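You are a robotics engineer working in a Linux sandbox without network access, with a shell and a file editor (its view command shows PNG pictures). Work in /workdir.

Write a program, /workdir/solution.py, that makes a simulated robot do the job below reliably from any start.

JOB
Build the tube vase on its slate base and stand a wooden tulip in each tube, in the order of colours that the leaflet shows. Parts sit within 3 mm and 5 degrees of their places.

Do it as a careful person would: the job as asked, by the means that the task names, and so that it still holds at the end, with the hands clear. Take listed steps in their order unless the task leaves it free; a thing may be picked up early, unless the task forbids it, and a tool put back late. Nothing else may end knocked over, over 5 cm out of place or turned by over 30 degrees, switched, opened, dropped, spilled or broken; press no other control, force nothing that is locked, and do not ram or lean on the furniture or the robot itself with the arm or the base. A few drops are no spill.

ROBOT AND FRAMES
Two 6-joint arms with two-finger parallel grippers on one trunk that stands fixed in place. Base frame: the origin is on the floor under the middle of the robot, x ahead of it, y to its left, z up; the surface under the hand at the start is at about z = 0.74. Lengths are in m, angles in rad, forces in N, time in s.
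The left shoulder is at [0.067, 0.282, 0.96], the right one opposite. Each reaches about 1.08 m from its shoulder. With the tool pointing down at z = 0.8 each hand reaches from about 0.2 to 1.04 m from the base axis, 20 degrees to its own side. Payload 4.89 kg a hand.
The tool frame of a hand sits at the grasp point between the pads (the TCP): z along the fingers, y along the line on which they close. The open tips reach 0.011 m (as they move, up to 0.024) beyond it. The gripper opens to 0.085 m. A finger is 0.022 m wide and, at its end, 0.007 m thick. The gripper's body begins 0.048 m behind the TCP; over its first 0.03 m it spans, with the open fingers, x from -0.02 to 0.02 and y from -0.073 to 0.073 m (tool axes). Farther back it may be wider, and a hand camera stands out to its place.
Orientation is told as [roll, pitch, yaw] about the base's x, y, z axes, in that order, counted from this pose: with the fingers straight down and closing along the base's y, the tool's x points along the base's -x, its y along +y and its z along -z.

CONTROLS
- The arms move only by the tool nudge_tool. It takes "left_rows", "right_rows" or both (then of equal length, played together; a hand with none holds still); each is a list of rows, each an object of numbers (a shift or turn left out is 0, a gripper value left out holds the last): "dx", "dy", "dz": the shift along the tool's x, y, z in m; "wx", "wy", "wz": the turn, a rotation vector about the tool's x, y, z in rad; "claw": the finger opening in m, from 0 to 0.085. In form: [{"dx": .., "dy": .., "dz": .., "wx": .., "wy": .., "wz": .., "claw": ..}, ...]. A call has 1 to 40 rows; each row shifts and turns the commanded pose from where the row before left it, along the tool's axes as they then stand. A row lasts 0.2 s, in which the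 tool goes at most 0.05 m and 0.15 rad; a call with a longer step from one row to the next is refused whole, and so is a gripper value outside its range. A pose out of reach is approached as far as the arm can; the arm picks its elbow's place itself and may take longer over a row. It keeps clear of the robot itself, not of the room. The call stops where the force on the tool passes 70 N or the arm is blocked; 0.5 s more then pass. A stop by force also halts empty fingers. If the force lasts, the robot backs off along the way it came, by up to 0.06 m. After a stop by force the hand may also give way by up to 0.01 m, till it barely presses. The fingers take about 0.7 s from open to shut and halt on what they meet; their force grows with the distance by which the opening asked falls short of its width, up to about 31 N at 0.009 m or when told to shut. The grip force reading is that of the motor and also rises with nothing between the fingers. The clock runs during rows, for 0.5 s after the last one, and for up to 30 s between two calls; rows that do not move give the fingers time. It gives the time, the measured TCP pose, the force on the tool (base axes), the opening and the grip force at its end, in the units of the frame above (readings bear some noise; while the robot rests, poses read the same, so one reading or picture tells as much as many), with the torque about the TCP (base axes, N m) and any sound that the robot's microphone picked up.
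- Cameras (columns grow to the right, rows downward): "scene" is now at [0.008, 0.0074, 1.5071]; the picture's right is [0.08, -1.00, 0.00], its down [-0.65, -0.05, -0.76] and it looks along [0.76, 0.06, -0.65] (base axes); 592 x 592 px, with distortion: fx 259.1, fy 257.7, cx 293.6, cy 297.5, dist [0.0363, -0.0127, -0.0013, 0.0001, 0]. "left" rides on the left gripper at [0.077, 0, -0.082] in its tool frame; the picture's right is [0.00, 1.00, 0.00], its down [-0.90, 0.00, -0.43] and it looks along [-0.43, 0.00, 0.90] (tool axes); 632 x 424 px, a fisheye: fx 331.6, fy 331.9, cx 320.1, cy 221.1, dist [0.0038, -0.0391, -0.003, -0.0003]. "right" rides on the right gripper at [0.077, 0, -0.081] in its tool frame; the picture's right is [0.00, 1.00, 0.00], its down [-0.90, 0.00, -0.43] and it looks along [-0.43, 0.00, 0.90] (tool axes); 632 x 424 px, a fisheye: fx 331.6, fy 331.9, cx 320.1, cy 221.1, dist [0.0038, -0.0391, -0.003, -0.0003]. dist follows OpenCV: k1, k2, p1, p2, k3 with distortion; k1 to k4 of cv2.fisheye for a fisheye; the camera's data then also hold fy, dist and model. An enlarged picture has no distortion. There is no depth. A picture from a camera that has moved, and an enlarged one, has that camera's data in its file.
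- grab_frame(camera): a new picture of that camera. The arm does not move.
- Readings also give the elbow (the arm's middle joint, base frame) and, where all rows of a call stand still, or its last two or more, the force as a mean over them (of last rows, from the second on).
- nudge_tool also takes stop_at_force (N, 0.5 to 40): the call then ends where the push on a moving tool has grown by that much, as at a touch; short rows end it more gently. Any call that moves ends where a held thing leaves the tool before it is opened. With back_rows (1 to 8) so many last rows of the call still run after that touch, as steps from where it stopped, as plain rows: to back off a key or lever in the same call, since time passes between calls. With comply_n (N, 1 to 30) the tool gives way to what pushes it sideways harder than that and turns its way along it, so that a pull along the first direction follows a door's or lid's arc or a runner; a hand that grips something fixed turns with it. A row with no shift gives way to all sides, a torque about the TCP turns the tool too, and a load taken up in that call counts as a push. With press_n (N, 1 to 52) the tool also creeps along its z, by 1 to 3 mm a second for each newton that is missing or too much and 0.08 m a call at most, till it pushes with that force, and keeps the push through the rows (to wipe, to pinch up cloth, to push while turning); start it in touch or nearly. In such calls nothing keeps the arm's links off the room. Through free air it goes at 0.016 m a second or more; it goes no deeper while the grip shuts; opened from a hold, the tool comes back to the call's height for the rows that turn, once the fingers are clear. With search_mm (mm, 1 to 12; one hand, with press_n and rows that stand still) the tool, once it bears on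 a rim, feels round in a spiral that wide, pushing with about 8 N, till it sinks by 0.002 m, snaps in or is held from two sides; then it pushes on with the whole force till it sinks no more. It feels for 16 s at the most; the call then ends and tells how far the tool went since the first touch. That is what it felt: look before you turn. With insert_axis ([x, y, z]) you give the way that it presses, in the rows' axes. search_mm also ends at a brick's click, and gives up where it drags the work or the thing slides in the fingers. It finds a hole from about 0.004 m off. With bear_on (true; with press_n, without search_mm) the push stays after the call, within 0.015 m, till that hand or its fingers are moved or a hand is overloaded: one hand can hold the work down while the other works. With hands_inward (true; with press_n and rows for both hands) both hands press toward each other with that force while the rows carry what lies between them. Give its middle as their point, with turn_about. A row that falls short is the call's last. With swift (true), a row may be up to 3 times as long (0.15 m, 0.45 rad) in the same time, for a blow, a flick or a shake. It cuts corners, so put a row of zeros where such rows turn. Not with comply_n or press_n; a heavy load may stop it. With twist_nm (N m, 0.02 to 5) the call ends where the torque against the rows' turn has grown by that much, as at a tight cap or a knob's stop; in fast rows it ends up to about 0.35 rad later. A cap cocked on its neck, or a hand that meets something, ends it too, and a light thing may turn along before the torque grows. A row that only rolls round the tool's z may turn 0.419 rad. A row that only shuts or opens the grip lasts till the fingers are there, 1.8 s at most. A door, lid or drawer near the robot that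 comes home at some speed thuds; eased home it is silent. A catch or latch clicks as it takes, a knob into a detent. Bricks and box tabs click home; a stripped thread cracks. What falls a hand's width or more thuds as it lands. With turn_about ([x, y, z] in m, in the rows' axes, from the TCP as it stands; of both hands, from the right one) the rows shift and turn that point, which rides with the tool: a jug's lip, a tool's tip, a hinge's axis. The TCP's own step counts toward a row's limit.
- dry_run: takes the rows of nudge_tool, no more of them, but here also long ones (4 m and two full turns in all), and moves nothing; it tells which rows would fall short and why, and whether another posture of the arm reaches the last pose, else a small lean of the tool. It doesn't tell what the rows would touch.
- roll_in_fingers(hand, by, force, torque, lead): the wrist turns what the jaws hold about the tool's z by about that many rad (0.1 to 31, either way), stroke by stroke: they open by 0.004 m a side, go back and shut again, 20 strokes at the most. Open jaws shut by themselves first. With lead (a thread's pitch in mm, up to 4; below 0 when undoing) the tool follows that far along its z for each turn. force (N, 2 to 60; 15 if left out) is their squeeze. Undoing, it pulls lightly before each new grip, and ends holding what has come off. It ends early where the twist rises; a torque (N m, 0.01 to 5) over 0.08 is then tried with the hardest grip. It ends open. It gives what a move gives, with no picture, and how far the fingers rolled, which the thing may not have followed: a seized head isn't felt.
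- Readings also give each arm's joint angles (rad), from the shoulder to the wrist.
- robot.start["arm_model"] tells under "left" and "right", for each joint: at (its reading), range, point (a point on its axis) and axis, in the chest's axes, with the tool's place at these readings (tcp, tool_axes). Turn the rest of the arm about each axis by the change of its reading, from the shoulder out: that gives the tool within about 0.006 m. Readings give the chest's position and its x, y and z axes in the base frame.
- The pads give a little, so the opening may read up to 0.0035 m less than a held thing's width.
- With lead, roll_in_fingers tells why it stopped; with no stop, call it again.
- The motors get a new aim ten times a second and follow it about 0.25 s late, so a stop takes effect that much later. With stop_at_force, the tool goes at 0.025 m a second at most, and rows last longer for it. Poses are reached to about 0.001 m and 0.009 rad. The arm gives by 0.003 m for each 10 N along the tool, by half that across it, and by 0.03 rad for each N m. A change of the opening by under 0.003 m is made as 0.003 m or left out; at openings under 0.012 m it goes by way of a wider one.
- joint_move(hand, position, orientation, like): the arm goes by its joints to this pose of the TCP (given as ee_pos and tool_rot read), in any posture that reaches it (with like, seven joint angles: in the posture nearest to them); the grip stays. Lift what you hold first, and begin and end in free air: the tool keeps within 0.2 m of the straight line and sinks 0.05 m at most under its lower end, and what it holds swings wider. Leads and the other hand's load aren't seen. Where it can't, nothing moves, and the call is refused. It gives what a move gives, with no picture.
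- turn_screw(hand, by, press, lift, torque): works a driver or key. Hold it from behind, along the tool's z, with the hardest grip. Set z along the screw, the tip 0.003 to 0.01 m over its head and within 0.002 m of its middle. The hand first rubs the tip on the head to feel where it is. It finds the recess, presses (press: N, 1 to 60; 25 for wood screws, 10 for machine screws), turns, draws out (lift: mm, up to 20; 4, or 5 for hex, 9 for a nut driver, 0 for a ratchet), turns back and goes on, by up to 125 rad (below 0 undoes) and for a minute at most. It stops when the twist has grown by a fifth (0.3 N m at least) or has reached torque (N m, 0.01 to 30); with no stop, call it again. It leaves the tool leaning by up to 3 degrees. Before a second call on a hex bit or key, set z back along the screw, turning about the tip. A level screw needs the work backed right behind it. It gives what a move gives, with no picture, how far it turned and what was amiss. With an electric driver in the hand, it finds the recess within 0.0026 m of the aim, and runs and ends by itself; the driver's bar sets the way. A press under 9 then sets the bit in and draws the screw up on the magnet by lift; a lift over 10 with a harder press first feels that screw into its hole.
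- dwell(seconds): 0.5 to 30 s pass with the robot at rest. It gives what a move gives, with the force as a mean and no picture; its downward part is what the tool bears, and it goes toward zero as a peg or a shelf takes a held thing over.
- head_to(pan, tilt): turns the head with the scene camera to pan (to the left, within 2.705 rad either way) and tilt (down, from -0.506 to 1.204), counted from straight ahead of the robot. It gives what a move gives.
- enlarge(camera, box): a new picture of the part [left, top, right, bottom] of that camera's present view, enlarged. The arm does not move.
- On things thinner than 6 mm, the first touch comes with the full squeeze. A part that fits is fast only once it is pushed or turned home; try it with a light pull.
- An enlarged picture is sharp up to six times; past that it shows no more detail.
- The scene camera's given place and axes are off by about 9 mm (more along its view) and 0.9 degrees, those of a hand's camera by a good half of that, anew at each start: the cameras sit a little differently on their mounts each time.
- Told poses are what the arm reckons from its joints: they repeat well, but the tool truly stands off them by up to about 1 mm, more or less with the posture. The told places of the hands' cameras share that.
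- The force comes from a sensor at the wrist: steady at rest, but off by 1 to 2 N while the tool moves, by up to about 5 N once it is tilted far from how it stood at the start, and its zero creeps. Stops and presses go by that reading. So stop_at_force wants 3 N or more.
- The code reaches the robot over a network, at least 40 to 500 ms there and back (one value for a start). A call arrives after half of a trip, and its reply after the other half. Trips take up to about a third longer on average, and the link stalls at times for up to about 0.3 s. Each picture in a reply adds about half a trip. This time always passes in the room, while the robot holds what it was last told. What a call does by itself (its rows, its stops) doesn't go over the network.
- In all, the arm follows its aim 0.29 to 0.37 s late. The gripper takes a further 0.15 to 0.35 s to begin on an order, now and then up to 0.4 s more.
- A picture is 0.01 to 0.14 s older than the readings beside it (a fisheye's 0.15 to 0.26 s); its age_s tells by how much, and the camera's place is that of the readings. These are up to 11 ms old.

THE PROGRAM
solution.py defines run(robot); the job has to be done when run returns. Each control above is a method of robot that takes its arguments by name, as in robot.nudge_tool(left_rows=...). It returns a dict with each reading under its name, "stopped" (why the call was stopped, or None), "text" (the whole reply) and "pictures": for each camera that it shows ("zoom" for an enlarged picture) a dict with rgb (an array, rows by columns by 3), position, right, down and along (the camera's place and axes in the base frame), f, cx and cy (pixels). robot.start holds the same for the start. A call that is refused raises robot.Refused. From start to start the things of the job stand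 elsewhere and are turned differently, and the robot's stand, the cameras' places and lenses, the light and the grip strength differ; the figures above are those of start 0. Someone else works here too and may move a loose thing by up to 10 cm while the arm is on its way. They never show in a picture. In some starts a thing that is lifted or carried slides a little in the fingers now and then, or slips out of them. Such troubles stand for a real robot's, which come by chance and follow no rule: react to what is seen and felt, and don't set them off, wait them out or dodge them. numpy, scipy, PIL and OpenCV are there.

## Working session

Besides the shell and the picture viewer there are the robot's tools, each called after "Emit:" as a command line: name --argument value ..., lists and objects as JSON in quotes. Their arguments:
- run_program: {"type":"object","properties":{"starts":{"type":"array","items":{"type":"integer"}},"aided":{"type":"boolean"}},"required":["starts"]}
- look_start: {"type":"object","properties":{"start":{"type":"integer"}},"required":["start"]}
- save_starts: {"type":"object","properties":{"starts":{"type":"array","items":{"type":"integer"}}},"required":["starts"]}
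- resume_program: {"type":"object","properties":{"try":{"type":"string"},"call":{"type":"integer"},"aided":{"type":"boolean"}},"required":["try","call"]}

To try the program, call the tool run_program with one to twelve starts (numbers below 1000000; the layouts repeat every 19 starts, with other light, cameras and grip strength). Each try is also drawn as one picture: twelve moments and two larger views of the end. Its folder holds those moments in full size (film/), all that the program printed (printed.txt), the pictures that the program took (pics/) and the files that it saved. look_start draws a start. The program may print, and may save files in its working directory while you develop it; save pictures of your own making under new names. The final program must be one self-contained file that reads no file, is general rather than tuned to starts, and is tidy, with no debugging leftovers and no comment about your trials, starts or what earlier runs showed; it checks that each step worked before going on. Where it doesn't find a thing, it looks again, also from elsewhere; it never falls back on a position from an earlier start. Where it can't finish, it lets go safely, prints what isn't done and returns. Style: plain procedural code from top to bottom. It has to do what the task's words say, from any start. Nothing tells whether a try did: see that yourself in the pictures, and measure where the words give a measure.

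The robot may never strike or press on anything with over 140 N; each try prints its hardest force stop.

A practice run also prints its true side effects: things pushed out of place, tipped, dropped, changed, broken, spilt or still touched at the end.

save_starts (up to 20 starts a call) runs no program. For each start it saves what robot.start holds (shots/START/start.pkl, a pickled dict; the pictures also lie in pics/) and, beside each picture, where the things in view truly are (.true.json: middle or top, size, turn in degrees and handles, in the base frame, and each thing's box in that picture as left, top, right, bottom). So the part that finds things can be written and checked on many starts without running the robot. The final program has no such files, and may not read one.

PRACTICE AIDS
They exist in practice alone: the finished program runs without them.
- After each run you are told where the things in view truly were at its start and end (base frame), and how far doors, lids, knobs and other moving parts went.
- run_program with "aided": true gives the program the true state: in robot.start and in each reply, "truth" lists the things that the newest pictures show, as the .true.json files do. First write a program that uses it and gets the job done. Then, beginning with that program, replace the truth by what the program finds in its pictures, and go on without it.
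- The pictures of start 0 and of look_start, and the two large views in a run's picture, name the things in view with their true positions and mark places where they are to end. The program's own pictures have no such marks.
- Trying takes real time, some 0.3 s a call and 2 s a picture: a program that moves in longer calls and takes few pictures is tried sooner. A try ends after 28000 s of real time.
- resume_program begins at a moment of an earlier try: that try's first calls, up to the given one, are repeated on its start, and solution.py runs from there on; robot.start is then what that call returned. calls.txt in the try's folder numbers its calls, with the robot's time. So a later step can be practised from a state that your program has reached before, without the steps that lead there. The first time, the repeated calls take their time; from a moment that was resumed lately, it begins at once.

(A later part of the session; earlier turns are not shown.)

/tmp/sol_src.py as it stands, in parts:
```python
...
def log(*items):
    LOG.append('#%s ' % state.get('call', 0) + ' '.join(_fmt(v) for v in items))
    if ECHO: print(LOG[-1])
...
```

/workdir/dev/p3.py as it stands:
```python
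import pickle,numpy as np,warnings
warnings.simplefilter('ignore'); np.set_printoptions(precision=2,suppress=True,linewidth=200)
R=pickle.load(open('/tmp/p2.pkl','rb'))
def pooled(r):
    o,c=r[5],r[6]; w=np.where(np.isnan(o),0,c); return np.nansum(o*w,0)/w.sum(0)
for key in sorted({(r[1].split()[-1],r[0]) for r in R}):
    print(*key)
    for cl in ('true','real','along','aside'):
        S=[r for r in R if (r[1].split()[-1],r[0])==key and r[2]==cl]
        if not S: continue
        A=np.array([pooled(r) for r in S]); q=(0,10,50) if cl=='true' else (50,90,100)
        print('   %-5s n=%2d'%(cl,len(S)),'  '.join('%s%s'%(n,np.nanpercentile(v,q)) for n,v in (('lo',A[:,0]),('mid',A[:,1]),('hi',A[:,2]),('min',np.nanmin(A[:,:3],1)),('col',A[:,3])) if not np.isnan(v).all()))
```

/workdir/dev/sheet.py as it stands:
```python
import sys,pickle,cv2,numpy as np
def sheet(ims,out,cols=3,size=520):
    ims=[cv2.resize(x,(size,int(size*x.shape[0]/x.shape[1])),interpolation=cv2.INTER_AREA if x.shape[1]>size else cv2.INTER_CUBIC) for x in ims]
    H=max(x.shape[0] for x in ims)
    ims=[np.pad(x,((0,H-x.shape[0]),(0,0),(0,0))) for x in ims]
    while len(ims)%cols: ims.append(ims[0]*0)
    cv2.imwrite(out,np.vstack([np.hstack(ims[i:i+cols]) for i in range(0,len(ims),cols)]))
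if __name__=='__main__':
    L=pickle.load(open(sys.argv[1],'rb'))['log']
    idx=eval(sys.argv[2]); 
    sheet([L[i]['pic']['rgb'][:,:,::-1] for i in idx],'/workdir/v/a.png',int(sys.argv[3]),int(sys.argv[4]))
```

View /workdir/start0/pics/000_scene.png

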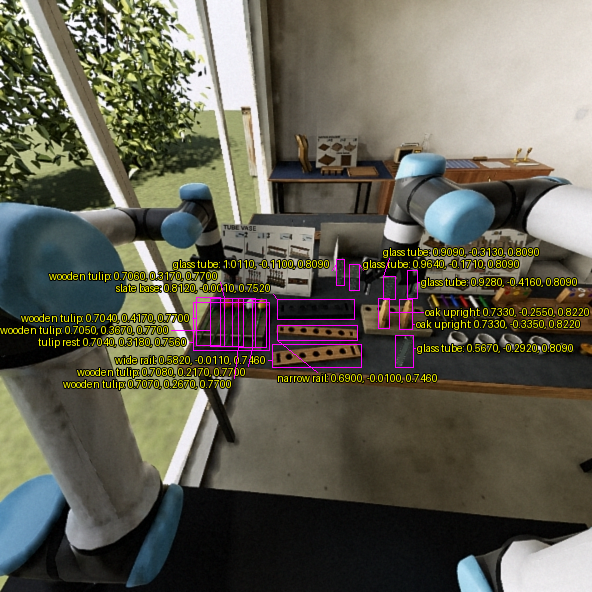

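```bash
cd /workdir/dev && cat p1.py p2.py && python p3.py; cat truthstate.py x4.py; cat lg.sh resume.sh fin.py
```

```text
from load import *
import multiprocessing as mp, re
def entries(m,run):
    for e in pickle.load(open(f'/tmp/fits_{run}.pkl','rb')):
        m.state['correction']=e['correction']
        if e['shape']: m.SHAPES['vase']=e['shape']
        P=[]
        for p in e['pics']:
            p=dict(p); p['rgb']=cv2.imdecode(p['rgb'],1); p['image']=cv2.GaussianBlur(p['rgb'].astype(np.float32),(0,0),0.7); P.append(p)
        x=re.findall(r'-?\d+\.\d',e['err']); e['dist']=np.linalg.norm([float(v) for v in x[:3]]) if x else 0.0
        yield e,P
def pointwise(m,P,kind,pose,cover):
    """per point: place along the part, orientation match (raw field), near-edge flag, greenness"""
    out=[]
    for p in P:
        pts,dirs=m.visible_edges(p,kind,pose,cover)
        if len(pts)<10: continue
        _,_,off,trust=m.edge_offsets(p,kind,pose,0.001,cover)
        dist=np.median(m.apply(m.inverse(m.camera_pose(p)),pts)[:,2]); blur=round(max(0.8,0.0007*p['f']/dist)*2)/2
        if ('field',blur) not in p: p['field',blur]=m.edge_field(p['image'],blur)
        px=m.to_pixels(p,pts); x,y=m.unit(m.to_pixels(p,pts+1e-4*dirs)-px).T
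        f=m.sample(p['field',blur],px); L=f[:,0]*(x*x-y*y)+f[:,1]*2*x*y
        loc=m.apply(m.inverse(pose),pts)
        out.append(np.c_[loc[:,2 if kind in m.SLENDER else 1],L,trust*(np.abs(off)<0.0006),np.full(len(L),p['f']/dist)])
    return np.vstack(out) if out else np.zeros((0,4))
def stem_green(m,P,pose,cover):
    g=[]
    for p in P:
        pts=m.apply(pose,[(0,0,z) for z in np.arange(0.003,0.2,0.003)]); px=m.to_pixels(p,pts); eye=m.camera_pose(p)[:3,3]
        ok=m.in_view(p,px)&~m.hidden(eye,pts,p['cover']+list(cover))
        g+=list(m.greenness(m.sample(p['image'],px))[ok])
    return np.mean(g) if g else np.nan
def measures(m,P,kind,pose,cover):
    A=pointwise(m,P,kind,pose,cover)
    if len(A)<20: return [0]*5
    c=m.corners_of(kind,np.eye(4))[:,2 if kind in m.SLENDER else 1]; u=(A[:,0]-c.min())/(c.max()-c.min())
    S=[A[s] for s in (u<0.15,(u>=0.15)&(u<=0.85),u>0.85) if s.sum()>=20]
    extra=stem_green(m,P,pose,cover) if kind=='tulip' else 0
    return [A[:,2].mean(),min(s[:,2].mean() for s in S),A[:,1].mean(),min(s[:,1].mean() for s in S),extra]
def go(run):
    m=module(); m.ECHO=False; R=[]; rng=np.random.default_rng(1)
    for e,P in entries(m,run):
        kind=e['kind']
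        if run=='018_start39' and e['call']>310: continue
        R.append((e['tag'],kind,e['dist']<5.5,run,e['call'],e['dist'],measures(m,P,kind,e['pose'],e['cover'])))
        if e['dist']<5.5:
            ax=e['pose'][:3,2 if kind in m.SLENDER else 1]; a=rng.uniform(0,6.28)
            for d in ([ax*0.048*rng.choice([-1,1])] if e['tag']!='is_seated' else [])+[np.array([np.cos(a),np.sin(a),0])*rng.uniform(.02,.05)]:
                g=m.shift(*d)@e['pose']; pv=m.shift(*d)@e['pivot']
                pose=m.search(P,kind,g,pv,(0.006,0.006,0.002,0,0.02,0.02),0.001,e['cover']); pose,sh,_=m.refine(P,kind,pose,pv,e['slack'],e['cover'])
                R.append((e['tag'],kind,False,run,e['call'],-1 if abs(m.unit(d)@ax)>0.99 else -2,measures(m,P,kind,pose,e['cover'])))
    return R
if __name__=='__main__':
    cv2.setNumThreads(1)
    R=sum(mp.Pool(2).map(go,sys.argv[1:]),[]); pickle.dump(R,open('/tmp/p1.pkl','wb'))
    np.set_printoptions(precision=2,suppress=True,linewidth=200)
    for key in sorted({(r[1].split()[-1],r[0]) for r in R}):
        S=[r for r in R if (r[1].split()[-1],r[0])==key]
        T=np.array([r[6] for r in S if r[2]]); s='%-8s %-12s n=%2d true min %s'%(*key,len(T),T.min(0))
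        for nm,F in (('along',[r[6] for r in S if r[5]==-1]),('aside',[r[6] for r in S if r[5]==-2]),('real',[r[6] for r in S if r[5]>=5.5])):
            if F: s+=f' | {nm} {np.nanmax(F,axis=0)}'
        print(s)
from p1 import *
def sections(m,P,kind,pose,cover,tol):
    """[picture, section] mean match and counts"""
    ax=2 if kind in m.SLENDER else 1; c=m.corners_of(kind,np.eye(4))[:,ax]; out=np.full((len(P),4),np.nan); cnt=np.zeros((len(P),4))
    for i,p in enumerate(P):
        pts,dirs=m.visible_edges(p,kind,pose,cover)
        if len(pts)<10: continue
        dist=np.median(m.apply(m.inverse(m.camera_pose(p)),pts)[:,2]); blur=round(max(0.8,tol*p['f']/dist)*2)/2
        if ('field',blur) not in p: p['field',blur]=m.edge_field(p['image'],blur)
        px=m.to_pixels(p,pts); x,y=m.unit(m.to_pixels(p,pts+1e-4*dirs)-px).T
        f=m.sample(p['field',blur],px); L=f[:,0]*(x*x-y*y)+f[:,1]*2*x*y
        u=(m.apply(m.inverse(pose),pts)[:,ax]-c.min())/(c.max()-c.min())
        for j,s in enumerate((u<0.18,(u>=0.18)&(u<=0.8),u>0.8)):
            cnt[i,j]=s.sum()
            if s.sum()>=15: out[i,j]=L[s].mean()
        if kind=='tulip': out[i,3]=stem_green(m,[p],pose,cover); cnt[i,3]=cnt[i,1]
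        if kind=='tube': g,s=m.glassiness(p,pose[None],[]); out[i,3]=g[0]/max(s[0],0.3); cnt[i,3]=cnt[i,1]
    return out,cnt
def go(run):
    m=module(); m.ECHO=False; R=[]; rng=np.random.default_rng(1)
    for e,P in entries(m,run):
        kind=e['kind']
        if run=='018_start39' and e['call']>310: continue
        R.append((e['tag'],kind,'true' if e['dist']<6.5 else 'real',run,e['call'],*sections(m,P,kind,e['pose'],e['cover'],0.001)))
        if e['dist']<6.5:
            ax=e['pose'][:3,2 if kind in m.SLENDER else 1]; a=rng.uniform(0,6.28)
            for nm,d in ([('along',ax*0.048*rng.choice([-1,1]))] if abs(ax[2])<0.5 or e['tag']=='measure_hold' else [])+[('aside',np.array([np.cos(a),np.sin(a),0])*rng.uniform(.03,.08))]:
                g=m.shift(*d)@e['pose']; pv=m.shift(*d)@e['pivot']
                pose=m.search(P,kind,g,pv,(0.006,0.006,0.002,0,0.02,0.02),0.001,e['cover']); pose,sh,_=m.refine(P,kind,pose,pv,e['slack'],e['cover'])
                R.append((e['tag'],kind,nm,run,e['call'],*sections(m,P,kind,pose,e['cover'],0.001)))
    return R
if __name__=='__main__':
    cv2.setNumThreads(1)
    R=sum(mp.Pool(2).map(go,sys.argv[1:]),[]); pickle.dump(R,open('/tmp/p2.pkl','wb'))
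block spot
   true  n= 1 lo[0.37 0.37 0.37]  mid[0.36 0.36 0.36]  hi[0.32 0.32 0.32]  min[0.32 0.32 0.32]
   along n= 1 lo[0.02 0.02 0.02]  mid[0.36 0.36 0.36]  hi[0.18 0.18 0.18]  min[0.02 0.02 0.02]
   aside n= 1 lo[0.11 0.11 0.11]  mid[0.01 0.01 0.01]  hi[0.09 0.09 0.09]  min[0.01 0.01 0.01]
rail examine
   true  n= 1 lo[0.41 0.41 0.41]  mid[0.41 0.41 0.41]  hi[0.4 0.4 0.4]  min[0.4 0.4 0.4]
   along n= 1 lo[0.17 0.17 0.17]  mid[0.38 0.38 0.38]  hi[0.03 0.03 0.03]  min[0.03 0.03 0.03]
   aside n= 1 lo[-0.02 -0.02 -0.02]  mid[0.04 0.04 0.04]  hi[0.03 0.03 0.03]  min[-0.02 -0.02 -0.02]
rail is_seated
   true  n=12 lo[0.26 0.26 0.3 ]  mid[0.23 0.24 0.3 ]  hi[0.22 0.24 0.3 ]  min[0.22 0.23 0.28]
   along n=12 lo[0.11 0.22 0.22]  mid[0.3  0.41 0.42]  hi[0.04 0.2  0.21]  min[0.04 0.05 0.07]
   aside n=12 lo[0.03 0.2  0.22]  mid[0.05 0.33 0.35]  hi[0.03 0.13 0.16]  min[0.02 0.04 0.04]
rail measure_hold
   true  n=20 lo[0.2  0.23 0.29]  mid[0.29 0.3  0.33]  hi[0.22 0.27 0.32]  min[0.2  0.22 0.28]
   real  n= 7 lo[0.01 0.06 0.1 ]  mid[0.18 0.22 0.23]  hi[0.17 0.21 0.21]  min[-0.    0.02  0.03]
   along n=20 lo[0.11 0.19 0.21]  mid[0.32 0.37 0.41]  hi[0.06 0.24 0.25]  min[0.02 0.04 0.12]
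   aside n=20 lo[0.02 0.15 0.2 ]  mid[0.05 0.2  0.31]  hi[0.05 0.08 0.11]  min[0.02 0.07 0.11]
rail spot
   true  n=16 lo[0.28 0.32 0.35]  mid[0.35 0.38 0.41]  hi[0.36 0.36 0.42]  min[0.28 0.32 0.36]
   real  n= 2 lo[-0. -0. -0.]  mid[0.2  0.29 0.32]  hi[0.16 0.22 0.23]  min[-0. -0. -0.]
   along n=16 lo[0.16 0.2  0.27]  mid[0.38 0.44 0.45]  hi[0.22 0.27 0.28]  min[0.17 0.22 0.27]
   aside n=16 lo[0.03 0.05 0.14]  mid[0.04 0.16 0.2 ]  hi[0.04 0.15 0.19]  min[0.   0.07 0.14]
tube is_seated
   true  n=30 mid[0.13 0.17 0.2 ]  hi[0.11 0.13 0.16]  min[0.11 0.13 0.16]  col[0.45 0.5  0.55]
   aside n=30 lo[0.03 0.05 0.05]  mid[0.03 0.11 0.15]  hi[0.03 0.06 0.15]  min[0.01 0.05 0.15]  col[-0.03  0.24  0.61]
tube measure_hold
   true  n=45 lo[0.15 0.17 0.19]  mid[0.1  0.1  0.14]  hi[0.07 0.08 0.12]  min[0.07 0.08 0.11]  col[0.24 0.3  0.82]
   along n=45 lo[0.05 0.19 0.2 ]  mid[0.1  0.17 0.18]  hi[0.03 0.12 0.25]  min[0.02 0.12 0.25]  col[0.57 0.7  0.78]
   aside n=45 lo[0.04 0.08 0.1 ]  mid[0.03 0.06 0.08]  hi[0.02 0.11 0.37]  min[0.01 0.06 0.09]  col[-0.    0.31  0.41]
tube spot
   true  n=35 lo[0.08 0.14 0.18]  mid[0.09 0.13 0.21]  hi[0.12 0.14 0.19]  min[0.08 0.11 0.16]  col[0.5  0.73 0.97]
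   aside n=35 lo[0.02 0.06 0.08]  mid[0.01 0.1  0.14]  hi[0.03 0.07 0.15]  min[0.   0.04 0.08]  col[0.   0.32 0.72]
tulip is_seated
   true  n=28 lo[-0.01  0.03  0.08]  mid[0.13 0.15 0.17]  hi[0.08 0.15 0.23]  min[-0.01  0.06  0.16]  col[0.56 0.64 0.8 ]
   real  n= 2 mid[0.04 0.06 0.06]  hi[0.1  0.11 0.11]  min[0.04 0.06 0.06]  col[0.17 0.18 0.19]
   aside n=28 lo[0.01 0.06 0.07]  mid[0.04 0.08 0.12]  hi[0.05 0.12 0.26]  min[0.02 0.05 0.12]  col[0.11 0.32 0.67]
tulip measure_hold
   true  n=42 lo[0.04 0.13 0.17]  mid[0.13 0.16 0.22]  hi[0.1  0.2  0.34]  min[0.04 0.12 0.17]  col[0.58 0.65 0.8 ]
   real  n= 5 lo[-0.    0.06  0.07]  mid[0.02 0.05 0.07]  hi[0.11 0.17 0.2 ]  min[-0.02  0.02  0.02]  col[0.24 0.35 0.37]
   along n=42 lo[0.08 0.11 0.12]  mid[0.15 0.24 0.28]  hi[0.01 0.07 0.15]  min[0.   0.05 0.13]  col[0.61 0.82 0.85]
   aside n=42 lo[0.04 0.11 0.15]  mid[0.02 0.09 0.17]  hi[0.06 0.18 0.26]  min[0.01 0.04 0.11]  col[0.12 0.26 0.47]
tulip spot
   true  n=35 lo[0.08 0.1  0.16]  mid[0.15 0.16 0.18]  hi[0.12 0.14 0.2 ]  min[0.08 0.1  0.15]  col[0.98 0.98 1.  ]
   along n=35 lo[0.1  0.13 0.14]  mid[0.15 0.21 0.22]  hi[0.02 0.09 0.12]  min[0.02 0.12 0.13]  col[0.86 1.   1.  ]
   aside n=35 lo[0.03 0.13 0.16]  mid[0.04 0.15 0.2 ]  hi[0.04 0.09 0.13]  min[0.02 0.09 0.12]  col[0.01 0.89 0.98]
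upright is_seated
   true  n=14 lo[0.27 0.29 0.32]  mid[0.27 0.28 0.29]  hi[0.13 0.15 0.21]  min[0.13 0.15 0.21]
   aside n=14 lo[0.   0.05 0.08]  mid[0.02 0.06 0.13]  hi[0.03 0.05 0.05]  min[-0.    0.03  0.05]
upright measure_hold
   true  n=25 lo[0.32 0.34 0.37]  mid[0.27 0.31 0.35]  hi[0.09 0.18 0.23]  min[0.09 0.18 0.23]
   along n=25 lo[0.15 0.17 0.2 ]  mid[0.13 0.16 0.19]  hi[0.1  0.16 0.17]  min[0.12 0.15 0.16]
   aside n=25 lo[0.03 0.09 0.2 ]  mid[0.04 0.08 0.11]  hi[0.03 0.08 0.12]  min[0.01 0.04 0.08]
upright spot
   true  n=16 lo[0.12 0.22 0.25]  mid[0.18 0.24 0.3 ]  hi[0.2  0.21 0.24]  min[0.12 0.2  0.23]
   aside n=16 lo[0.01 0.07 0.15]  mid[0.03 0.07 0.12]  hi[0.05 0.08 0.11]  min[0.01 0.07 0.11]
vase measure_vase
   true  n=48 lo[0.15 0.19 0.3 ]  mid[0.12 0.23 0.3 ]  hi[0.03 0.2  0.27]  min[0.03 0.19 0.26]
   along n=48 lo[0.08 0.11 0.37]  mid[0.28 0.34 0.41]  hi[0.04 0.14 0.2 ]  min[0.02 0.07 0.12]
   aside n=48 lo[0.02 0.09 0.14]  mid[0.04 0.17 0.26]  hi[0.03 0.1  0.15]  min[0.02 0.04 0.08]
vase spot
   true  n= 1 lo[0.28 0.28 0.28]  mid[0.19 0.19 0.19]  hi[0.06 0.06 0.06]  min[0.06 0.06 0.06]
   along n= 1 lo[0.04 0.04 0.04]  mid[0.16 0.16 0.16]  hi[0.03 0.03 0.03]  min[0.03 0.03 0.03]
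   aside n= 1 lo[0.01 0.01 0.01]  mid[0.04 0.04 0.04]  hi[0. 0. 0.]  min[0. 0. 0.]
from load import *
def setup(m,k):
    class R: pass
    r=R(); r.start=pickle.load(open(f'/workdir/shots/{k}/start.pkl','rb')); m.begin(r)
    T=[]
    for c in ('scene','left','right'):
        for t in json.load(open(f'/workdir/shots/{k}/pics/000_{c}.true.json'))['things']:
            if not any(t['name']==u['name'] and t['centre']==u['centre'] for u in T): T.append(t)
    get=lambda n:[t for t in T if t['name']==n]
    P=lambda t,h:m.shift(*t['centre'])@m.turn(z=np.radians((t['yaw']+180)%180-90))@m.shift(z=-h)
    for n,k2,h in (('slate base','slate',.012),('wide rail','wide rail',.006),('narrow rail','narrow rail',.006)): m.note(k2,k2,P(get(n)[0],h))
    ups=sorted(get('oak upright'),key=lambda t:-t['centre'][1])
    for n,t in zip(m.UPRIGHTS,ups): m.note(n,'upright',P(t,.0505))
    b=m.pose_of(m.UPRIGHTS[0])@m.shift(0.032,-0.06,-0.032); m.note('block','block',b)
    for n,t in zip(m.TUBES,get('glass tube')): m.note(n,'tube',m.shift(*t['centre'])@m.shift(z=-.069))
    for n,t in zip(m.TULIPS,get('wooden tulip')):
        h=np.radians((t['yaw']+180)%180-90); m.note(n,'tulip',m.shift(*t['centre'])@m.lying((-0.1245*np.cos(h),-0.1245*np.sin(h),-0.0005),h))
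    rest=(get('tulip rest') or [{'centre':list(np.median([t['centre'] for t in get('wooden tulip')] or [[0.7,0.32,0]],axis=0)[:2])+[0.756],'yaw':-90}])[0]; m.note('rest','rest',P(rest,.016)); m.state['left bound']=max(m.state['left bound'],rest['centre'][1]+0.26)
    m.note('leaflet','leaflet',m.shift(*m.pose_of('slate')[:3,3]+(0.13,0.2,0)))
    m.set_backdrop(); m.state['keep over']=0.0; m.set_slate(m.pose_of('slate'))
    return len(get('glass tube')),len(get('wooden tulip')),len(ups)

def overview():
    return [photograph(camera, patch((0.78, 0.0, state["table"]), 0.3, 0.55, 0.14)) for camera in ("scene", *HANDS)]

def _inner_run(robot):
    begin(robot)
    for hand in HANDS:
        park(hand)
    turn_head(0.0, 0.65)
    find_flat_parts()
    calibrate_cameras()
    overview()
    log('MARK before')
    survey_uprights()
    log('MARK tubes')
    survey_tubes()
    survey_tulips()
    set_backdrop()
    state["surveyed"] = True
    set_slate(pose_of("slate"))
    snapshot()
    rng = np.random.default_rng(int(abs(robot.start["right_ee_pos"][0]) * 1e5))
    for index in (4, 0, 11):
        names, place = steps()[index]
        names = [name for name in names if pose_of(name) is not None]
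        name, hand, held_at, stand_off = best_plan(names[:2] if index == 4 else names, seat_of(place))
        was = pose_of(name)
        pick(name, hand, held_at, stand_off)
        angle = rng.uniform(0, 6.28)
        aim = state["aim"][hand]
        lean = 0.1 if index == 11 else 0.25
        goal = shift(*aim[:3, 3] + (rng.uniform(-0.01, 0.01), rng.uniform(-0.03, 0.03) * (index == 11), -0.012)) @ turn(lean * np.cos(angle), lean * np.sin(angle), 0.2 * (index == 11) * np.sin(angle)) @ shift(*-aim[:3, 3]) @ aim
        move(hand, [goal], pace=0.5)
        set_fingers(hand, 0.06)
        state["held"][hand] = None
        move(hand, [raised(goal, 0.1)])
        park(hand)
        for camera in ("scene", *HANDS):
            photograph(camera, patch((*apply(was, (0, 0, 0.12 * (index == 11)))[:2], state["table"]), 0.2, 0.2, 0.14))
        log('MARK fallen', name, was[:3, 3])
        t = [t for t in state['truth'] if t['name'] == _TN[kind_of(name)][0]]
        log('T', [(u['centre'], u['yaw'], u['tilt']) for u in t])
# usage: lg.sh RUN [exclude regex]
grep -v -E "${2:-XXXX}|: force$|^  File|^    [a-z~_ ]|^Traceback|snapshot" /workdir/runs/$1/log.txt | cut -c1-${3:-220}
# usage: resume.sh RUN CALL [extra.py]
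cd /workdir; sh dev/build.sh; [ -n "$3" ] && cat $3 >> solution.py
python - "$1" "$2" <<'P'
import sys,base64
open('/workdir/solution.py','a').write('\nSNAP = %r\n'%base64.b64encode(open(f'/workdir/runs/{sys.argv[1]}/snap_{sys.argv[2]}.pkl','rb').read()).decode())
P
from load import *
for run in sys.argv[1:]:
    log=pickle.load(open(f'/workdir/runs/{run}/rec.pkl','rb'))
    T=[r['truth'] for _,_,r in log if r.get('truth')][-1]
    tubes=[t for t in T if t['name']=='glass tube']
    print(run)
    for t in sorted([t for t in T if t['name']=='wooden tulip'],key=lambda t:-t['centre'][1]):
        u=min(tubes,key=lambda u:np.linalg.norm(np.subtract(u['centre'],t['centre'])[:2]))
        print('  ',np.round(np.subtract(t['centre'],u['centre'])*1000),'tilt',t['tilt'],'yaw',t['yaw'],'tube tilt',u['tilt'],{k:v for k,v in t.items() if k not in('name','centre','yaw','tilt','box')} if t is T[-1] else '')
print([t for t in T if t['name']=='wooden tulip'][0])
```

```bash
cd /workdir && sh dev/lg.sh 018_start0 "side|watch|vase|place|spot|plan|gap" 200 | tail -90
```

```text
#132 seated first upright [0.0618 -0.8669 0.2025] 0.2943 0.8259 E(0.4 1.0 0.7 tilt 0)
#153 hold wide rail [0.2155 0.4804 0.1244 -4.28 0.275 0.8537] 0.7044 [0.7224 0.6282] E(-0.3 2.4 -0.0 tilt 0) E(0.1 2.2 0.1 tilt 0)
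#156 hold wide rail [0.0376 0.3366 -0.2452 -3.421 0.9345 1.539] 0.7166 [0.8456 0.7353] E(0.1 2.1 0.7 tilt 0) E(0.4 2.1 0.5 tilt 0)
#161 lowered [0.3719 -0.8588] [0.9143 -0.0082 4.753] [-2 0.8 7.3] False
#163 hold wide rail [-0.2719 -0.225 -0.2736 -0.7179 -0.332 1.728] 0.8173 [0.9069 0.7886] E(0.9 1.6 0.0 tilt 0) E(0.6 1.8 -0.3 tilt 0)
#163 misfit 0.6587 -0.2898 0.005521
#168 seated wide rail [-0.2583 -1.224 -0.9977] 0.2971 0.8915 E(0.6 1.3 -1.0 tilt 0)
#189 hold narrow rail [0.6842 0.4658 -5.961 -3.406 9.346 1.962] 0.8086 [0.2486 0.644] E(-0.8 1.8 6.0 tilt 1) E(-0.3 1.2 0.0 tilt 1)
#192 hold narrow rail [-0.3323 -0.0461 -0.3419 -1.725 0.9551 -0.861] 0.7927 [0.7628 0.6633] E(0.5 0.6 0.4 tilt 0) E(0.4 0.9 0.1 tilt 0)
#197 lowered [0.4813 -0.1003] [0.4401 0.0178 9.723] [-0.7 0.9 7.8] False
#199 hold narrow rail [0.1408 0.2204 -0.2591 -0.4634 6.63 -1.028] 0.8369 [0.8191 0.7123] E(0.4 0.9 0.0 tilt 0) E(0.6 0.9 -0.2 tilt 0)
#199 misfit 0.5858 -0.2499 0.007479
#204 seated narrow rail [0.3664 0.3751 -0.9329] 0.07085 0.8227 E(0.4 1.6 -0.9 tilt 0)
#221 astray 0.003215 0.006363
#224 hold tube 1 [-0.1143 -0.0178 1.563 -2.894 2.453 -0.0117] 0.7664 [0.3467 0.3015] E(-0.8 1.6 -0.3 tilt 1) E(-0.8 1.2 1.3 tilt 1)
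#229 hold tube 1 [0.4347 0.0424 0.1336 -2.762 -2.347 0.0215] 0.8183 [0.3566 0.3101] E(-0.2 1.2 0.7 tilt 0) E(0.2 1.6 0.8 tilt 0)
#235 lowered [0.9063 1.109] [1.579 1.403 2.078] [1.2 -0.3 0.2] True
#237 hold tube 1 [0.2985 0.2664 -0.7227 -0.2376 13.1 0.0043] 0.819 [0.3894 0.3386] E(-0.1 1.3 1.8 tilt 0) E(-0.6 1.1 1.0 tilt 0)
#237 misfit 0.1461 1.07 0.01237
#242 seated tube 1 [0.7424 0.3796 -0.0273] 0.3993 0.7537 E(-0.3 1.2 -0.1 tilt 0)
#261 hold tube 4 [0.2687 0.3606 0.8887 -0.8237 -0.5091 0.008] 0.7966 [0.4075 0.3543] E(0.1 1.4 -0.1 tilt 0) E(0.1 1.8 0.8 tilt 0)
#266 hold tube 4 [0.9604 -0.0288 -0.0741 -0.9922 6.396 0.0003] 0.8202 [0.3862 0.3381] E(-0.7 0.7 1.3 tilt 0) E(-0.3 1.1 1.2 tilt 0)
#272 lowered [-0.75 -0.6839] [0.8699 0.9906 1.202] [2 -0.1 0.1] True
#274 hold tube 4 [-0.0845 0.1001 0.4115 -0.151 -0.7059 0.0021] 0.8158 [0.3763 0.3272] E(-0.1 1.4 1.0 tilt 1) E(-0.2 1.4 1.4 tilt 1)
#274 misfit 0.8841 0.9938 0.001846
#279 seated tube 4 [-0.5827 -0.4196 -0.2372] 0.116 0.8289 E(0.1 0.7 -0.3 tilt 0)
#298 hold tube 3 [0.5884 0.1531 0.9701 -1.995 3.668 0.0208] 0.7975 [0.3945 0.3431] E(-0.0 1.3 0.4 tilt 0) E(0.2 1.6 1.4 tilt 0)
#303 hold tube 3 [-0.592 0.1048 0.5303 -1.179 -0.53 -0.021] 0.7898 [0.39 0.3387] E(0.1 1.8 1.1 tilt 0) E(-0.3 1.3 1.6 tilt 0)
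#309 lowered [0.79 1.587] [2.597 0.8632 5.898] [2.3 -1.4 0.1] True
#311 hold tube 3 [0.4597 0.2235 -0.357 -0.3719 24.63 0.0065] 0.753 [0.4441 0.3873] E(-0.3 1.8 1.8 tilt 1) E(-1.1 1.1 1.4 tilt 1)
#311 misfit 0.6879 0.8146 0.01878
#316 seated tube 3 [0.0613 0.7067 0.0628] 0.1822 0.7885 E(-0.2 0.7 -0.1 tilt 0)
#335 hold tube 2 [0.0773 0.416 1.163 -1.331 0.6415 0.0098] 0.7461 [0.3938 0.3424] E(-0.4 0.6 0.6 tilt 0) E(-0.7 0.8 1.8 tilt 0)
#340 hold tube 2 [1.096 0.1383 -0.2728 -1.365 5.648 0.01] 0.7936 [0.3659 0.3243] E(-0.9 0.8 0.9 tilt 0) E(-0.5 1.4 0.6 tilt 0)
#346 lowered [-0.6129 -0.3245] [0.5166 0.9748 4.386] [2 -0.3 -0.2] True
#348 hold tube 2 [0.5657 0.1289 -0.0037 -0.3101 8.814 0.0043] 0.777 [0.4561 0.3966] E(0.1 1.8 1.1 tilt 0) E(0.1 1.9 1.1 tilt 0)
#348 misfit 1.017 0.9399 0.008351
#353 seated tube 2 [-0.4479 -1.033 0.3408] 0.2304 0.7942 E(-0.8 1.4 0.2 tilt 0)
#373 hold tube 5 [2.258 -0.775 1.459 -2.035 2.327 -0.0127] 0.7594 [0.4515 0.3915] E(-1.4 -0.3 -0.1 tilt 1) E(0.3 1.2 1.3 tilt 1)
#378 hold tube 5 [-0.5606 0.5143 -0.0686 -1.069 -0.8554 0.0232] 0.7595 [0.3851 0.3349] E(0.4 1.3 0.6 tilt 1) E(-0.2 1.1 0.6 tilt 1)
#384 lowered [0.5885 1.412] [2.437 0.8586 8.077] [1.6 -1 -0.5] True
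#386 hold tube 5 [0.6985 0.3626 0.0496 -0.3384 21.52 0.0113] 0.7981 [0.4441 0.3919] E(-0.1 1.8 1.2 tilt 1) E(-0.7 1.4 1.2 tilt 1)
#386 misfit 0.4961 0.7734 0.01717
#391 seated tube 5 [1.135 -0.2997 0.1164] 0.1463 0.7926 E(-0.2 1.2 -0.1 tilt 0)
#410 hold tulip 4 [-0.9026 0.5958 4.202 0.7694 7.734 -0.005] 0.4185 [0.5748 0.5016] E(1.1 1.0 -1.0 tilt 0) E(0.2 1.8 3.2 tilt 0)
#414 hold tulip 4 [0.846 0.1491 0.4277 -0.1344 -0.5225 -0.0008] 0.5766 [0.5511 0.4792] E(0.3 1.6 3.0 tilt 0) E(1.1 1.7 3.4 tilt 0)
#419 lowered [0.3291 -0.2752] [0.514 -0.0366 4.596] [1.8 -1 0.7] False
#421 hold tulip 4 [-0.7992 0.0194 -1.674 -0.5092 0.6963 0.0103] 0.7162 [0.4517 0.3928] E(0.8 0.9 2.7 tilt 0) E(0.0 1.0 1.0 tilt 0)
#421 misfit 0.8245 -0.03047 0.004394
#426 seated tulip 4 [1.57 -2.659 0.5356] 3.434 0.5968 E(0.2 1.9 -0.4 tilt 3)
#445 hold tulip 2 [-0.5903 0.9274 2.73 0.0267 -2.363 0.0065] 0.5467 [0.5875 0.5109] E(1.0 -0.2 -0.7 tilt 0) E(0.8 0.9 2.0 tilt 0)
#449 hold tulip 2 [-0.7213 0.0077 1.046 0.176 10.61 0.0025] 0.6451 [0.6165 0.5361] E(1.0 1.8 1.9 tilt 0) E(0.3 2.2 3.0 tilt 0)
#454 lowered [0.5755 0.0038] [0.4683 -0.8789 5.511] [1.6 -1 0.7] False
#456 hold tulip 2 [-0.6262 -0.2162 -0.4267 -0.4961 -0.93 0.005] 0.7036 [0.331 0.2878] E(-0.2 1.7 2.9 tilt 0) E(-0.8 1.7 2.4 tilt 0)
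#456 misfit 0.7192 -0.8828 0.004499
#461 seated tulip 2 [0.7006 -6.187 2.209] 4.716 0.6256 E(-0.5 2.7 1.1 tilt 4)
#480 hold tulip 5 [-2.805 0.9249 2.594 -0.3499 4.316 -0.0106] 0.6231 [0.5971 0.5175] E(2.4 -0.1 -1.9 tilt 0) E(0.2 1.9 0.7 tilt 0)
#484 hold tulip 5 [0.488 -0.1554 1.09 -0.5007 0.5091 0.0027] 0.5767 [0.5771 0.5019] E(0.4 2.0 1.0 tilt 0) E(0.8 1.7 2.1 tilt 0)
#489 lowered [0.1708 0.0029] [0.2381 -0.4761 2.965] [2.2 -0.9 0.9] False
#491 hold tulip 5 [-0.5873 -0.1512 0.997 -0.4347 -0.1702 0.0021] 0.8243 [0.3737 0.3249] E(0.2 1.1 2.1 tilt 0) E(-0.4 1.2 3.1 tilt 0)
#491 misfit 0.8395 -0.4758 0.002958
#496 seated tulip 5 [1.928 -1.551 1.989] 2.761 0.5478 E(0.4 1.6 0.2 tilt 3)
#515 hold tulip 3 [8.195 0.9208 17.49 0.5033 -258.9 0.1946] 0.4618 [0.0708 0.0894] E(-50.1 9.2 -47.3 tilt 72) E(-39.4 8.4 -29.1 tilt 72)
#520 hold tulip 3 [6.75 0.2278 -6.213 0.0736 -191.9 0.0413] 0.3888 [0.0201 0.0666] E(-35.2 30.3 -16.9 tilt 87) E(-30.7 26.9 -20.6 tilt 87)
#525 hold tulip 3 [-3.087 0.3044 2.725 -0.1428 7.443 0.0464] 0.4276 [0.1205 0.0989] E(-44.0 -2.8 -12.6 tilt 97) E(-47.1 -2.8 -10.0 tilt 97)
#529 hold tulip 3 [-3.441 -0.0739 -28.36 -0.0208 12.34 0.0068] 0.4814 [0.0596 0.0842] E(-46.9 -2.7 -10.0 tilt 97) E(-50.3 -3.1 -38.6 tilt 97)
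#535 lowered [-0.1717 -0.1527] [0.5564 -4.315 4.549] [0.9 -0.3 0.9] False
#537 hold tulip 3 [-1.612 -0.7135 -0.985 -0.5448 -8.469 -0.0738] 0.5237 [0.163 0.0515] E(-7.6 44.7 -5.9 tilt 3) E(-8.9 43.9 -6.8 tilt 3)
#537 misfit 0.945 -5.179 0.01294
#542 seated tulip 3 [17.35 -12.41 -1.392] 5.583 0.4707 E(-0.5 38.5 -3.6 tilt 3)
#561 hold tulip 1 [0.3562 0.9881 5.552 0.1062 36.24 0.0107] 0.5911 [0.4151 0.4645] E(0.7 0.5 -2.9 tilt 2) E(1.3 1.3 2.6 tilt 2)
#565 hold tulip 1 [-0.9422 -0.1266 -1.722 -0.0828 -3.756 -0.0017] 0.6351 [0.5678 0.4938] E(1.4 1.0 3.0 tilt 0) E(0.6 1.5 1.2 tilt 0)
#570 lowered [0.245 -0.574] [1.49 -0.4264 6.635] [2.3 -0.8 0.8] False
#572 hold tulip 1 [-0.0818 0.0191 -0.2098 -0.6335 11.45 0.0001] 0.7886 [0.441 0.3835] E(0.6 1.7 0.9 tilt 0) E(0.5 1.8 0.7 tilt 0)
#572 misfit 0.5211 -0.3368 0.005289
#577 seated tulip 1 [-1.57 -1.919 1.843] 3.88 0.7014 E(0.7 1.4 0.9 tilt 4)
#584 seated second upright [0.4585 0.5285 0.7501] 0.09179 0.8996 E(-0.9 1.7 1.1 tilt 0)
#587 seated first upright [-0.0274 0.7171 1.018] 0.3114 0.869 E(-0.6 1.8 1.4 tilt 0)
#590 seated wide rail [-0.1918 1.654 0.6218] 0.2298 0.8137 E(-0.6 2.3 0.5 tilt 0)
#593 seated narrow rail [-0.0893 1.815 0.4806] 0.4418 0.7743 E(-0.6 2.5 0.3 tilt 0)
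#596 seated tube 1 [0.3671 0.9489 1.306] 0.2465 0.6242 E(-1.4 1.5 1.1 tilt 0)
#599 seated tube 4 [-0.1875 -0.037 1.137] 0.3508 0.6574 E(-0.2 0.8 1.0 tilt 0)
#602 seated tube 3 [-0.0986 1.06 0.7489] 0.2865 0.7398 E(-0.5 1.1 0.6 tilt 0)
#605 seated tube 2 [-0.5585 0.7284 0.8373] 0.2377 0.6626 E(-1.1 1.8 0.7 tilt 0)
#608 seated tube 5 [0.2385 1.363 1.411] 0.1639 0.6598 E(-0.8 1.4 1.3 tilt 0)
#611 seated tulip 4 [-6.927 -9.6 4.068] 5.26 0.6119 E(-4.7 -2.9 2.9 tilt 3)
#614 seated tulip 2 [-0.8316 -4.52 1.507] 4.482 0.6076 E(-0.0 2.6 0.5 tilt 4)
#617 seated tulip 5 [0.7143 -0.6174 1.816] 2.741 0.6587 E(0.3 1.4 0.0 tilt 3)
#620 seated tulip 3 [0.3075 -11.3 0.027] 2.688 0.3706 E(-8.7 38.7 -1.8 tilt 3)
#623 seated tulip 1 [-1.27 -2.432 1.838] 4.081 0.5786 E(0.7 1.8 0.8 tilt 4)
```

```bash
cd /workdir && ls runs/018_start0 | head -30; cd dev; cat show3.py; python show3.py 018_start0 "[500,503,514,515,519,520,536,537,540,541,542]" 4 420; sh lg.sh 018_start0 XXXX 250 | awk '/^#49[6-9]|^#5[0-2][0-9]/'
```

```text
calls.txt
film
film.png
log.txt
pics
printed.txt
rec.pkl
snap_132.pkl
snap_168.pkl
snap_204.pkl
snap_242.pkl
snap_279.pkl
snap_316.pkl
snap_353.pkl
snap_391.pkl
snap_426.pkl
snap_461.pkl
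snap_496.pkl
snap_542.pkl
snap_61.pkl
snap_96.pkl
solution.py
state.pkl
# show3.py RUN "[calls]" cols size : pictures straight from the recording (works for resumed runs too)
from load import *
from sheet import sheet
log=pickle.load(open(f'/workdir/runs/{sys.argv[1]}/rec.pkl','rb')); ims=[]
for c in eval(sys.argv[2]):
    r=fat(log[c][2])['pictures']
    if 'zoom' not in r: continue
    im=r['zoom']['rgb'][:,:,::-1].copy(); cv2.putText(im,'%d %s'%(c,log[c][1]['camera'][0]),(5,25),0,0.8,(0,255,255),2); ims.append(im)
sheet(ims,'../v/a.png',int(sys.argv[3]),int(sys.argv[4]))
#496 seated tulip 5 [1.928 -1.551 1.989] 2.761 0.5478 E(0.4 1.6 0.2 tilt 3)
#496 plan 0.7296 (tulip 3 left) ([-0.0025 0.2213 0] 0.01132)
#499 spot tulip 3 [-1.013 0.554 0.0021 -0 -0.0004 11.91] 0.6348 E(-0.2 2.5 -1.5 tilt 90)
#504 spot tulip 3 [-1.001 -0.0561 0.0031 -0 -0.0003 -1.948] 0.6541 E(-1.2 2.4 -1.5 tilt 90)
#510 gap 0.0077 30.7 [-0.4 0.2 -1.1]
#511 place 0.6009 ([-0.222 -1.333 0] -0.1649)
#512 watch 1.42 [0.7784 -0.1621 1.141] ([0.7833 -0.6216 0] 0.9)
#515   side [-0.2146 0.3489 -0.0454] 0.7551
#515 hold tulip 3 [8.195 0.9208 17.49 0.5033 -258.9 0.1946] 0.4618 [0.0708 0.0894] E(-50.1 9.2 -47.3 tilt 72) E(-39.4 8.4 -29.1 tilt 72)
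#516 place 0.4548 ([-0.6952 -0.843 0] -0.689)
#517 watch 0.9951 [0.7648 -0.1259 1.052] ([0.7833 -0.6216 0] 1.107e-17)
#520   side [-0.4633 -0.3499 -0.4355] 0.5633
#520 hold tulip 3 [6.75 0.2278 -6.213 0.0736 -191.9 0.0413] 0.3888 [0.0201 0.0666] E(-35.2 30.3 -16.9 tilt 87) E(-30.7 26.9 -20.6 tilt 87)
#521 place 0.2301 ([0.0847 -0.8968 0] 0.09543)
#522 watch 1.341 [0.8554 -0.1294 1.019] ([0.9738 0.2272 0] -1.48e-17)
#525   side [-0.1619 0.0032 0.5593] 0.5333
#525 hold tulip 3 [-3.087 0.3044 2.725 -0.1428 7.443 0.0464] 0.4276 [0.1205 0.0989] E(-44.0 -2.8 -12.6 tilt 97) E(-47.1 -2.8 -10.0 tilt 97)
#527 vase [-0.0393 0.0897 0.0643 -0.0206 -0.0041 1.018] 0.6787 E(-0.9 1.2 -0.1 tilt 0)
#529   side [-0.2477 0.1379 0.3812] 0.5577
#529 hold tulip 3 [-3.441 -0.0739 -28.36 -0.0208 12.34 0.0068] 0.4814 [0.0596 0.0842] E(-46.9 -2.7 -10.0 tilt 97) E(-50.3 -3.1 -38.6 tilt 97)
```

View /workdir/v/a.png

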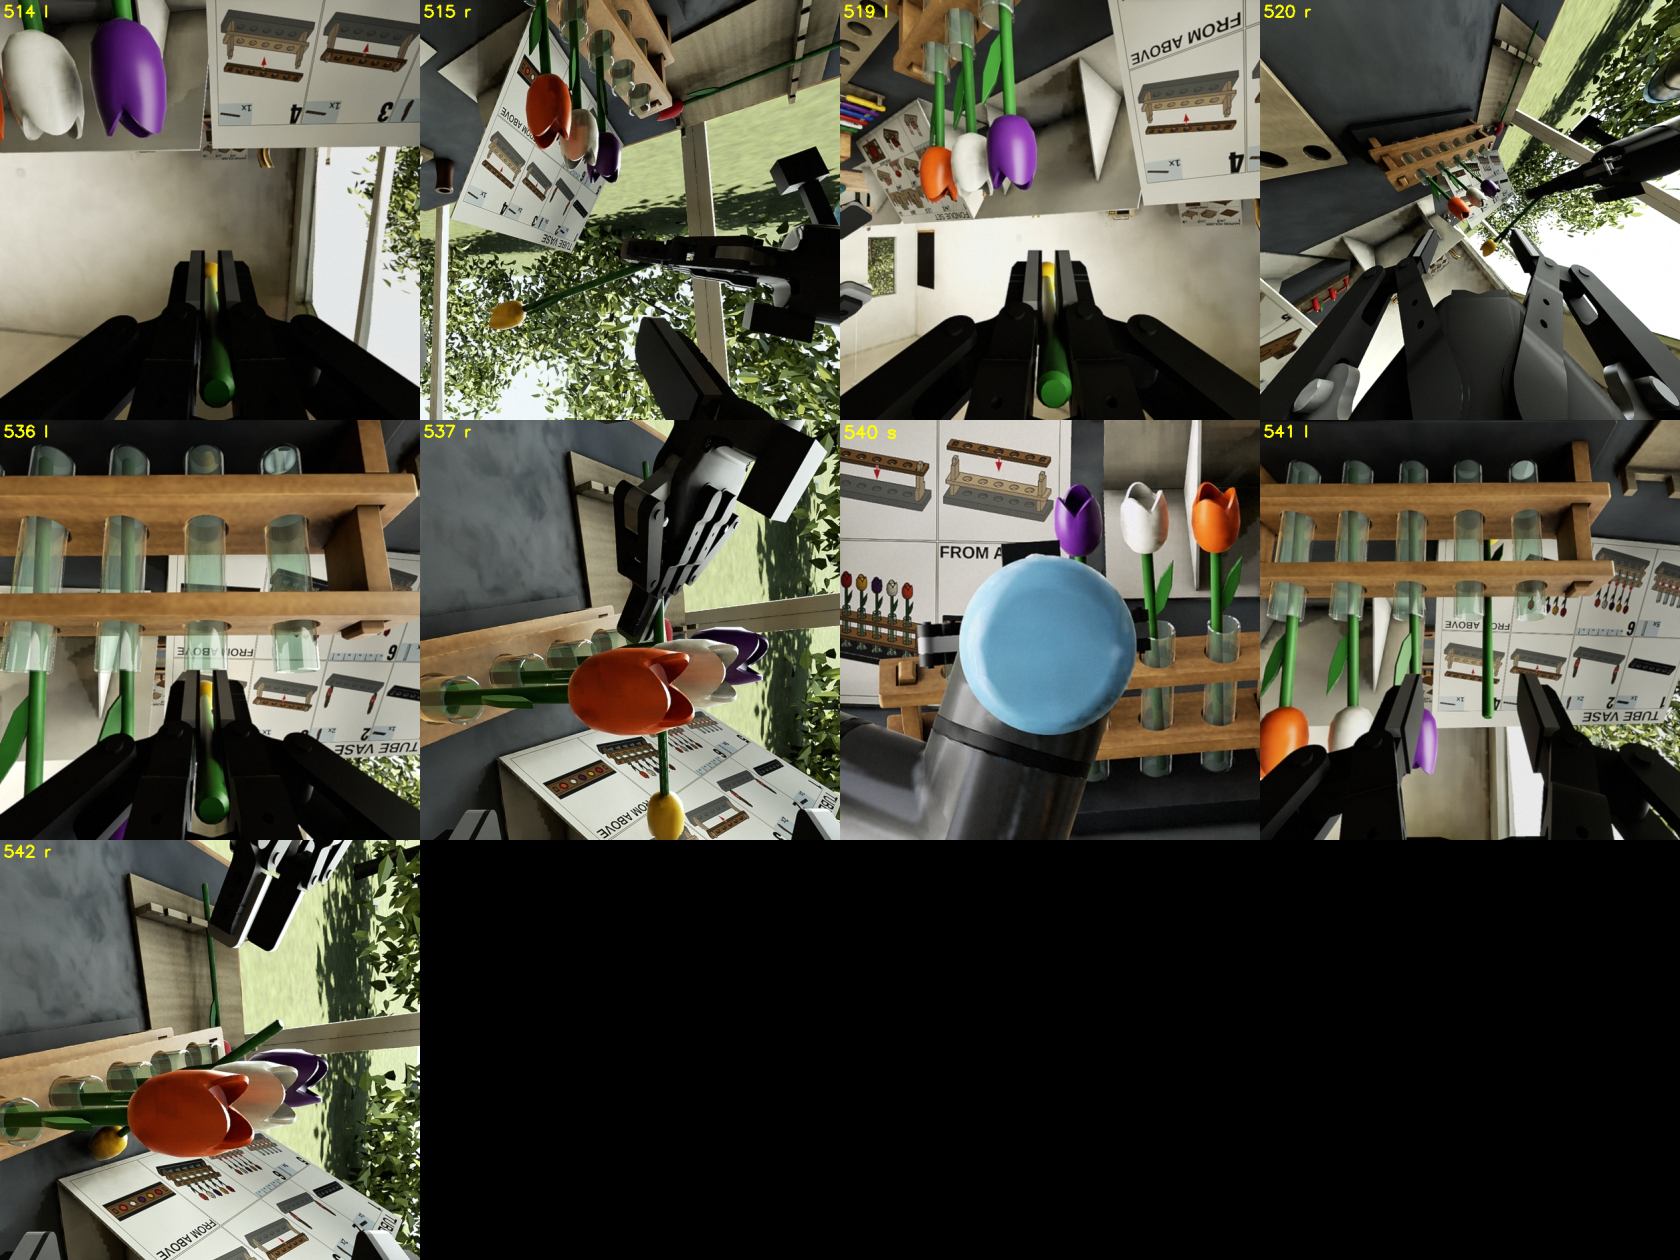

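```bash
cd /workdir && ls runs | tr '\n' ' '; echo; for r in runs/0*; do [ -f $r/log.txt ] || continue; python - "$r" <<'P'
import sys,re
r=sys.argv[1]; n=0; ev=[]
for l in open(r+'/log.txt'):
    m=re.match(r'#(\d+) hold (\D+?\d?) \[(.*?)\]',l)
    if m:
        v=[float(x) for x in m.group(3).split()]
        if abs(v[2])>4.5 or abs(v[4])>60 or abs(v[0])>4: ev.append('%s %s x%.0f z%.0f r%.0f'%(m.group(1),m.group(2),v[0],v[2],v[4]))
    if ' gap ' in l: n+=1
    if 'TROUBLE' in l or 'left the' in l or 'thud' in l: ev.append(l.strip()[:110])
if n>2: print(r[5:],n,'picks;',' | '.join(ev[:7]))
P
done
```

```text
002_start0 003_start0 004_start0 004_start7 005_start0 006_start21 006_start24 006_start28 006_start30 006_start32 006_start36 007_start21 007_start30 007_start32 008_start0 008_start21 009_start0 009_start21 010_start0 010_start21 011_start38 011_start39 011_start41 011_start44 012_start0 012_start39 012_start40 012_start41 012_start47 012_start53 013_start40 014_start40 015_start40 016_start40 017_start61 017_start62 017_start64 017_start65 017_start67 017_start68 017_start69 017_start70 017_start71 017_start73 017_start74 017_start75 018_start0 018_start39 018_start44 018_start80 
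010_start0 3 picks; 81 second upright x-13 z10 r-140 | #132 t=215 stopped in row 4 (left hand): the held thing left the tool; the commanded pose is now the measured  | <run_path>.Trouble: the left hand was stopped: stopped in row 4 (left hand): the held thing left the tool; the
010_start21 10 picks; 192 tube 4 x10 z10 r-4 | 221 tube 5 x10 z10 r1 | 250 tube 2 x8 z-9 r3 | 278 tube 3 x10 z9 r-4 | 308 tube 1 x8 z13 r-1
011_start38 14 picks; 78 second upright 2 x10 z-28 r228 | 81 second upright 2 x-11 z20 r-138 | 84 second upright 2 x-7 z2 r-74
011_start44 14 picks; #176 TROUBLE the narrow rail is no longer where it was E(89.3 8.5 45.2 tilt 0)
012_start0 14 picks; 113 first upright x1 z-6 r-14 | 118 first upright x-1 z-6 r-14 | #286 t=498 stopped in row 5 (right hand): the held thing left the tool; the commanded pose is now the measured | #286 TROUBLE the right hand was stopped: stopped in row 5 (right hand): the held thing left the tool; the comm | 401 tulip 5 x1 z10 r12 | 436 tulip 4 x2 z-26 r-92 | 440 tulip 4 x-1 z-8 r110
012_start39 13 picks; 398 tulip 4 x10 z21 r-226 | 403 tulip 4 x5 z-11 r-29 | 407 tulip 4 x6 z-9 r-44 | #413 TROUBLE the fingers are 15 mm apart, and the tulip 4 is 10 mm across E(69.6 -7.2 -26.1 tilt 9) | 475 tulip 3 x-4 z9 r88 | 484 tulip 3 x6 z1 r-0 | #498 TROUBLE the tulip 3 does not go down to its seat E(108.9 -2.2 -5.7 tilt 3)
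012_start40 14 picks; 394 tulip 5 x-3 z-14 r22 | 406 tulip 5 x1 z23 r-97 | 410 tulip 5 x-5 z-1 r59 | 442 tulip 4 x1 z5 r10 | 490 tulip 3 x6 z14 r-11 | 506 tulip 3 x11 z-5 r-105 | 511 tulip 3 x-10 z12 r112
012_start41 14 picks; 439 tulip 4 x-0 z12 r5 | 469 tulip 3 x0 z9 r5 | 476 tulip 3 x3 z2 r63 | 495 tulip 3 x-4 z-1 r72
013_start40 4 picks; 
015_start40 19 picks; 
016_start40 10 picks; 
017_start61 3 picks; 
017_start62 3 picks; 
017_start64 3 picks; 
017_start65 3 picks; 
017_start67 3 picks; 
017_start68 3 picks; 
017_start69 3 picks; #123 t=201 heard: thud | #124 t=203 heard: thud
017_start71 3 picks; 
017_start73 3 picks; #122 t=228 heard: thud, thud, thud
017_start75 3 picks; #122 t=201 heard: thud
018_start0 14 picks; 189 narrow rail x1 z-6 r9 | 515 tulip 3 x8 z17 r-259 | 520 tulip 3 x7 z-6 r-192 | 529 tulip 3 x-3 z-28 r12 | 561 tulip 1 x0 z6 r36
018_start39 8 picks; 196 wide rail x-4 z5 r-298 | 204 wide rail x-2 z-4 r-148 | 221 wide rail x-3 z0 r-300 | #222 TROUBLE the wide rail cannot be brought to its place as it is held | #321 TROUBLE the wide rail has not stayed on its seat | #417 TROUBLE the wide rail has not stayed on its seat | #513 TROUBLE the wide rail has not stayed on its seat
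018_start44 14 picks; 410 tulip 4 x-2 z5 r-5
018_start80 14 picks; 
```

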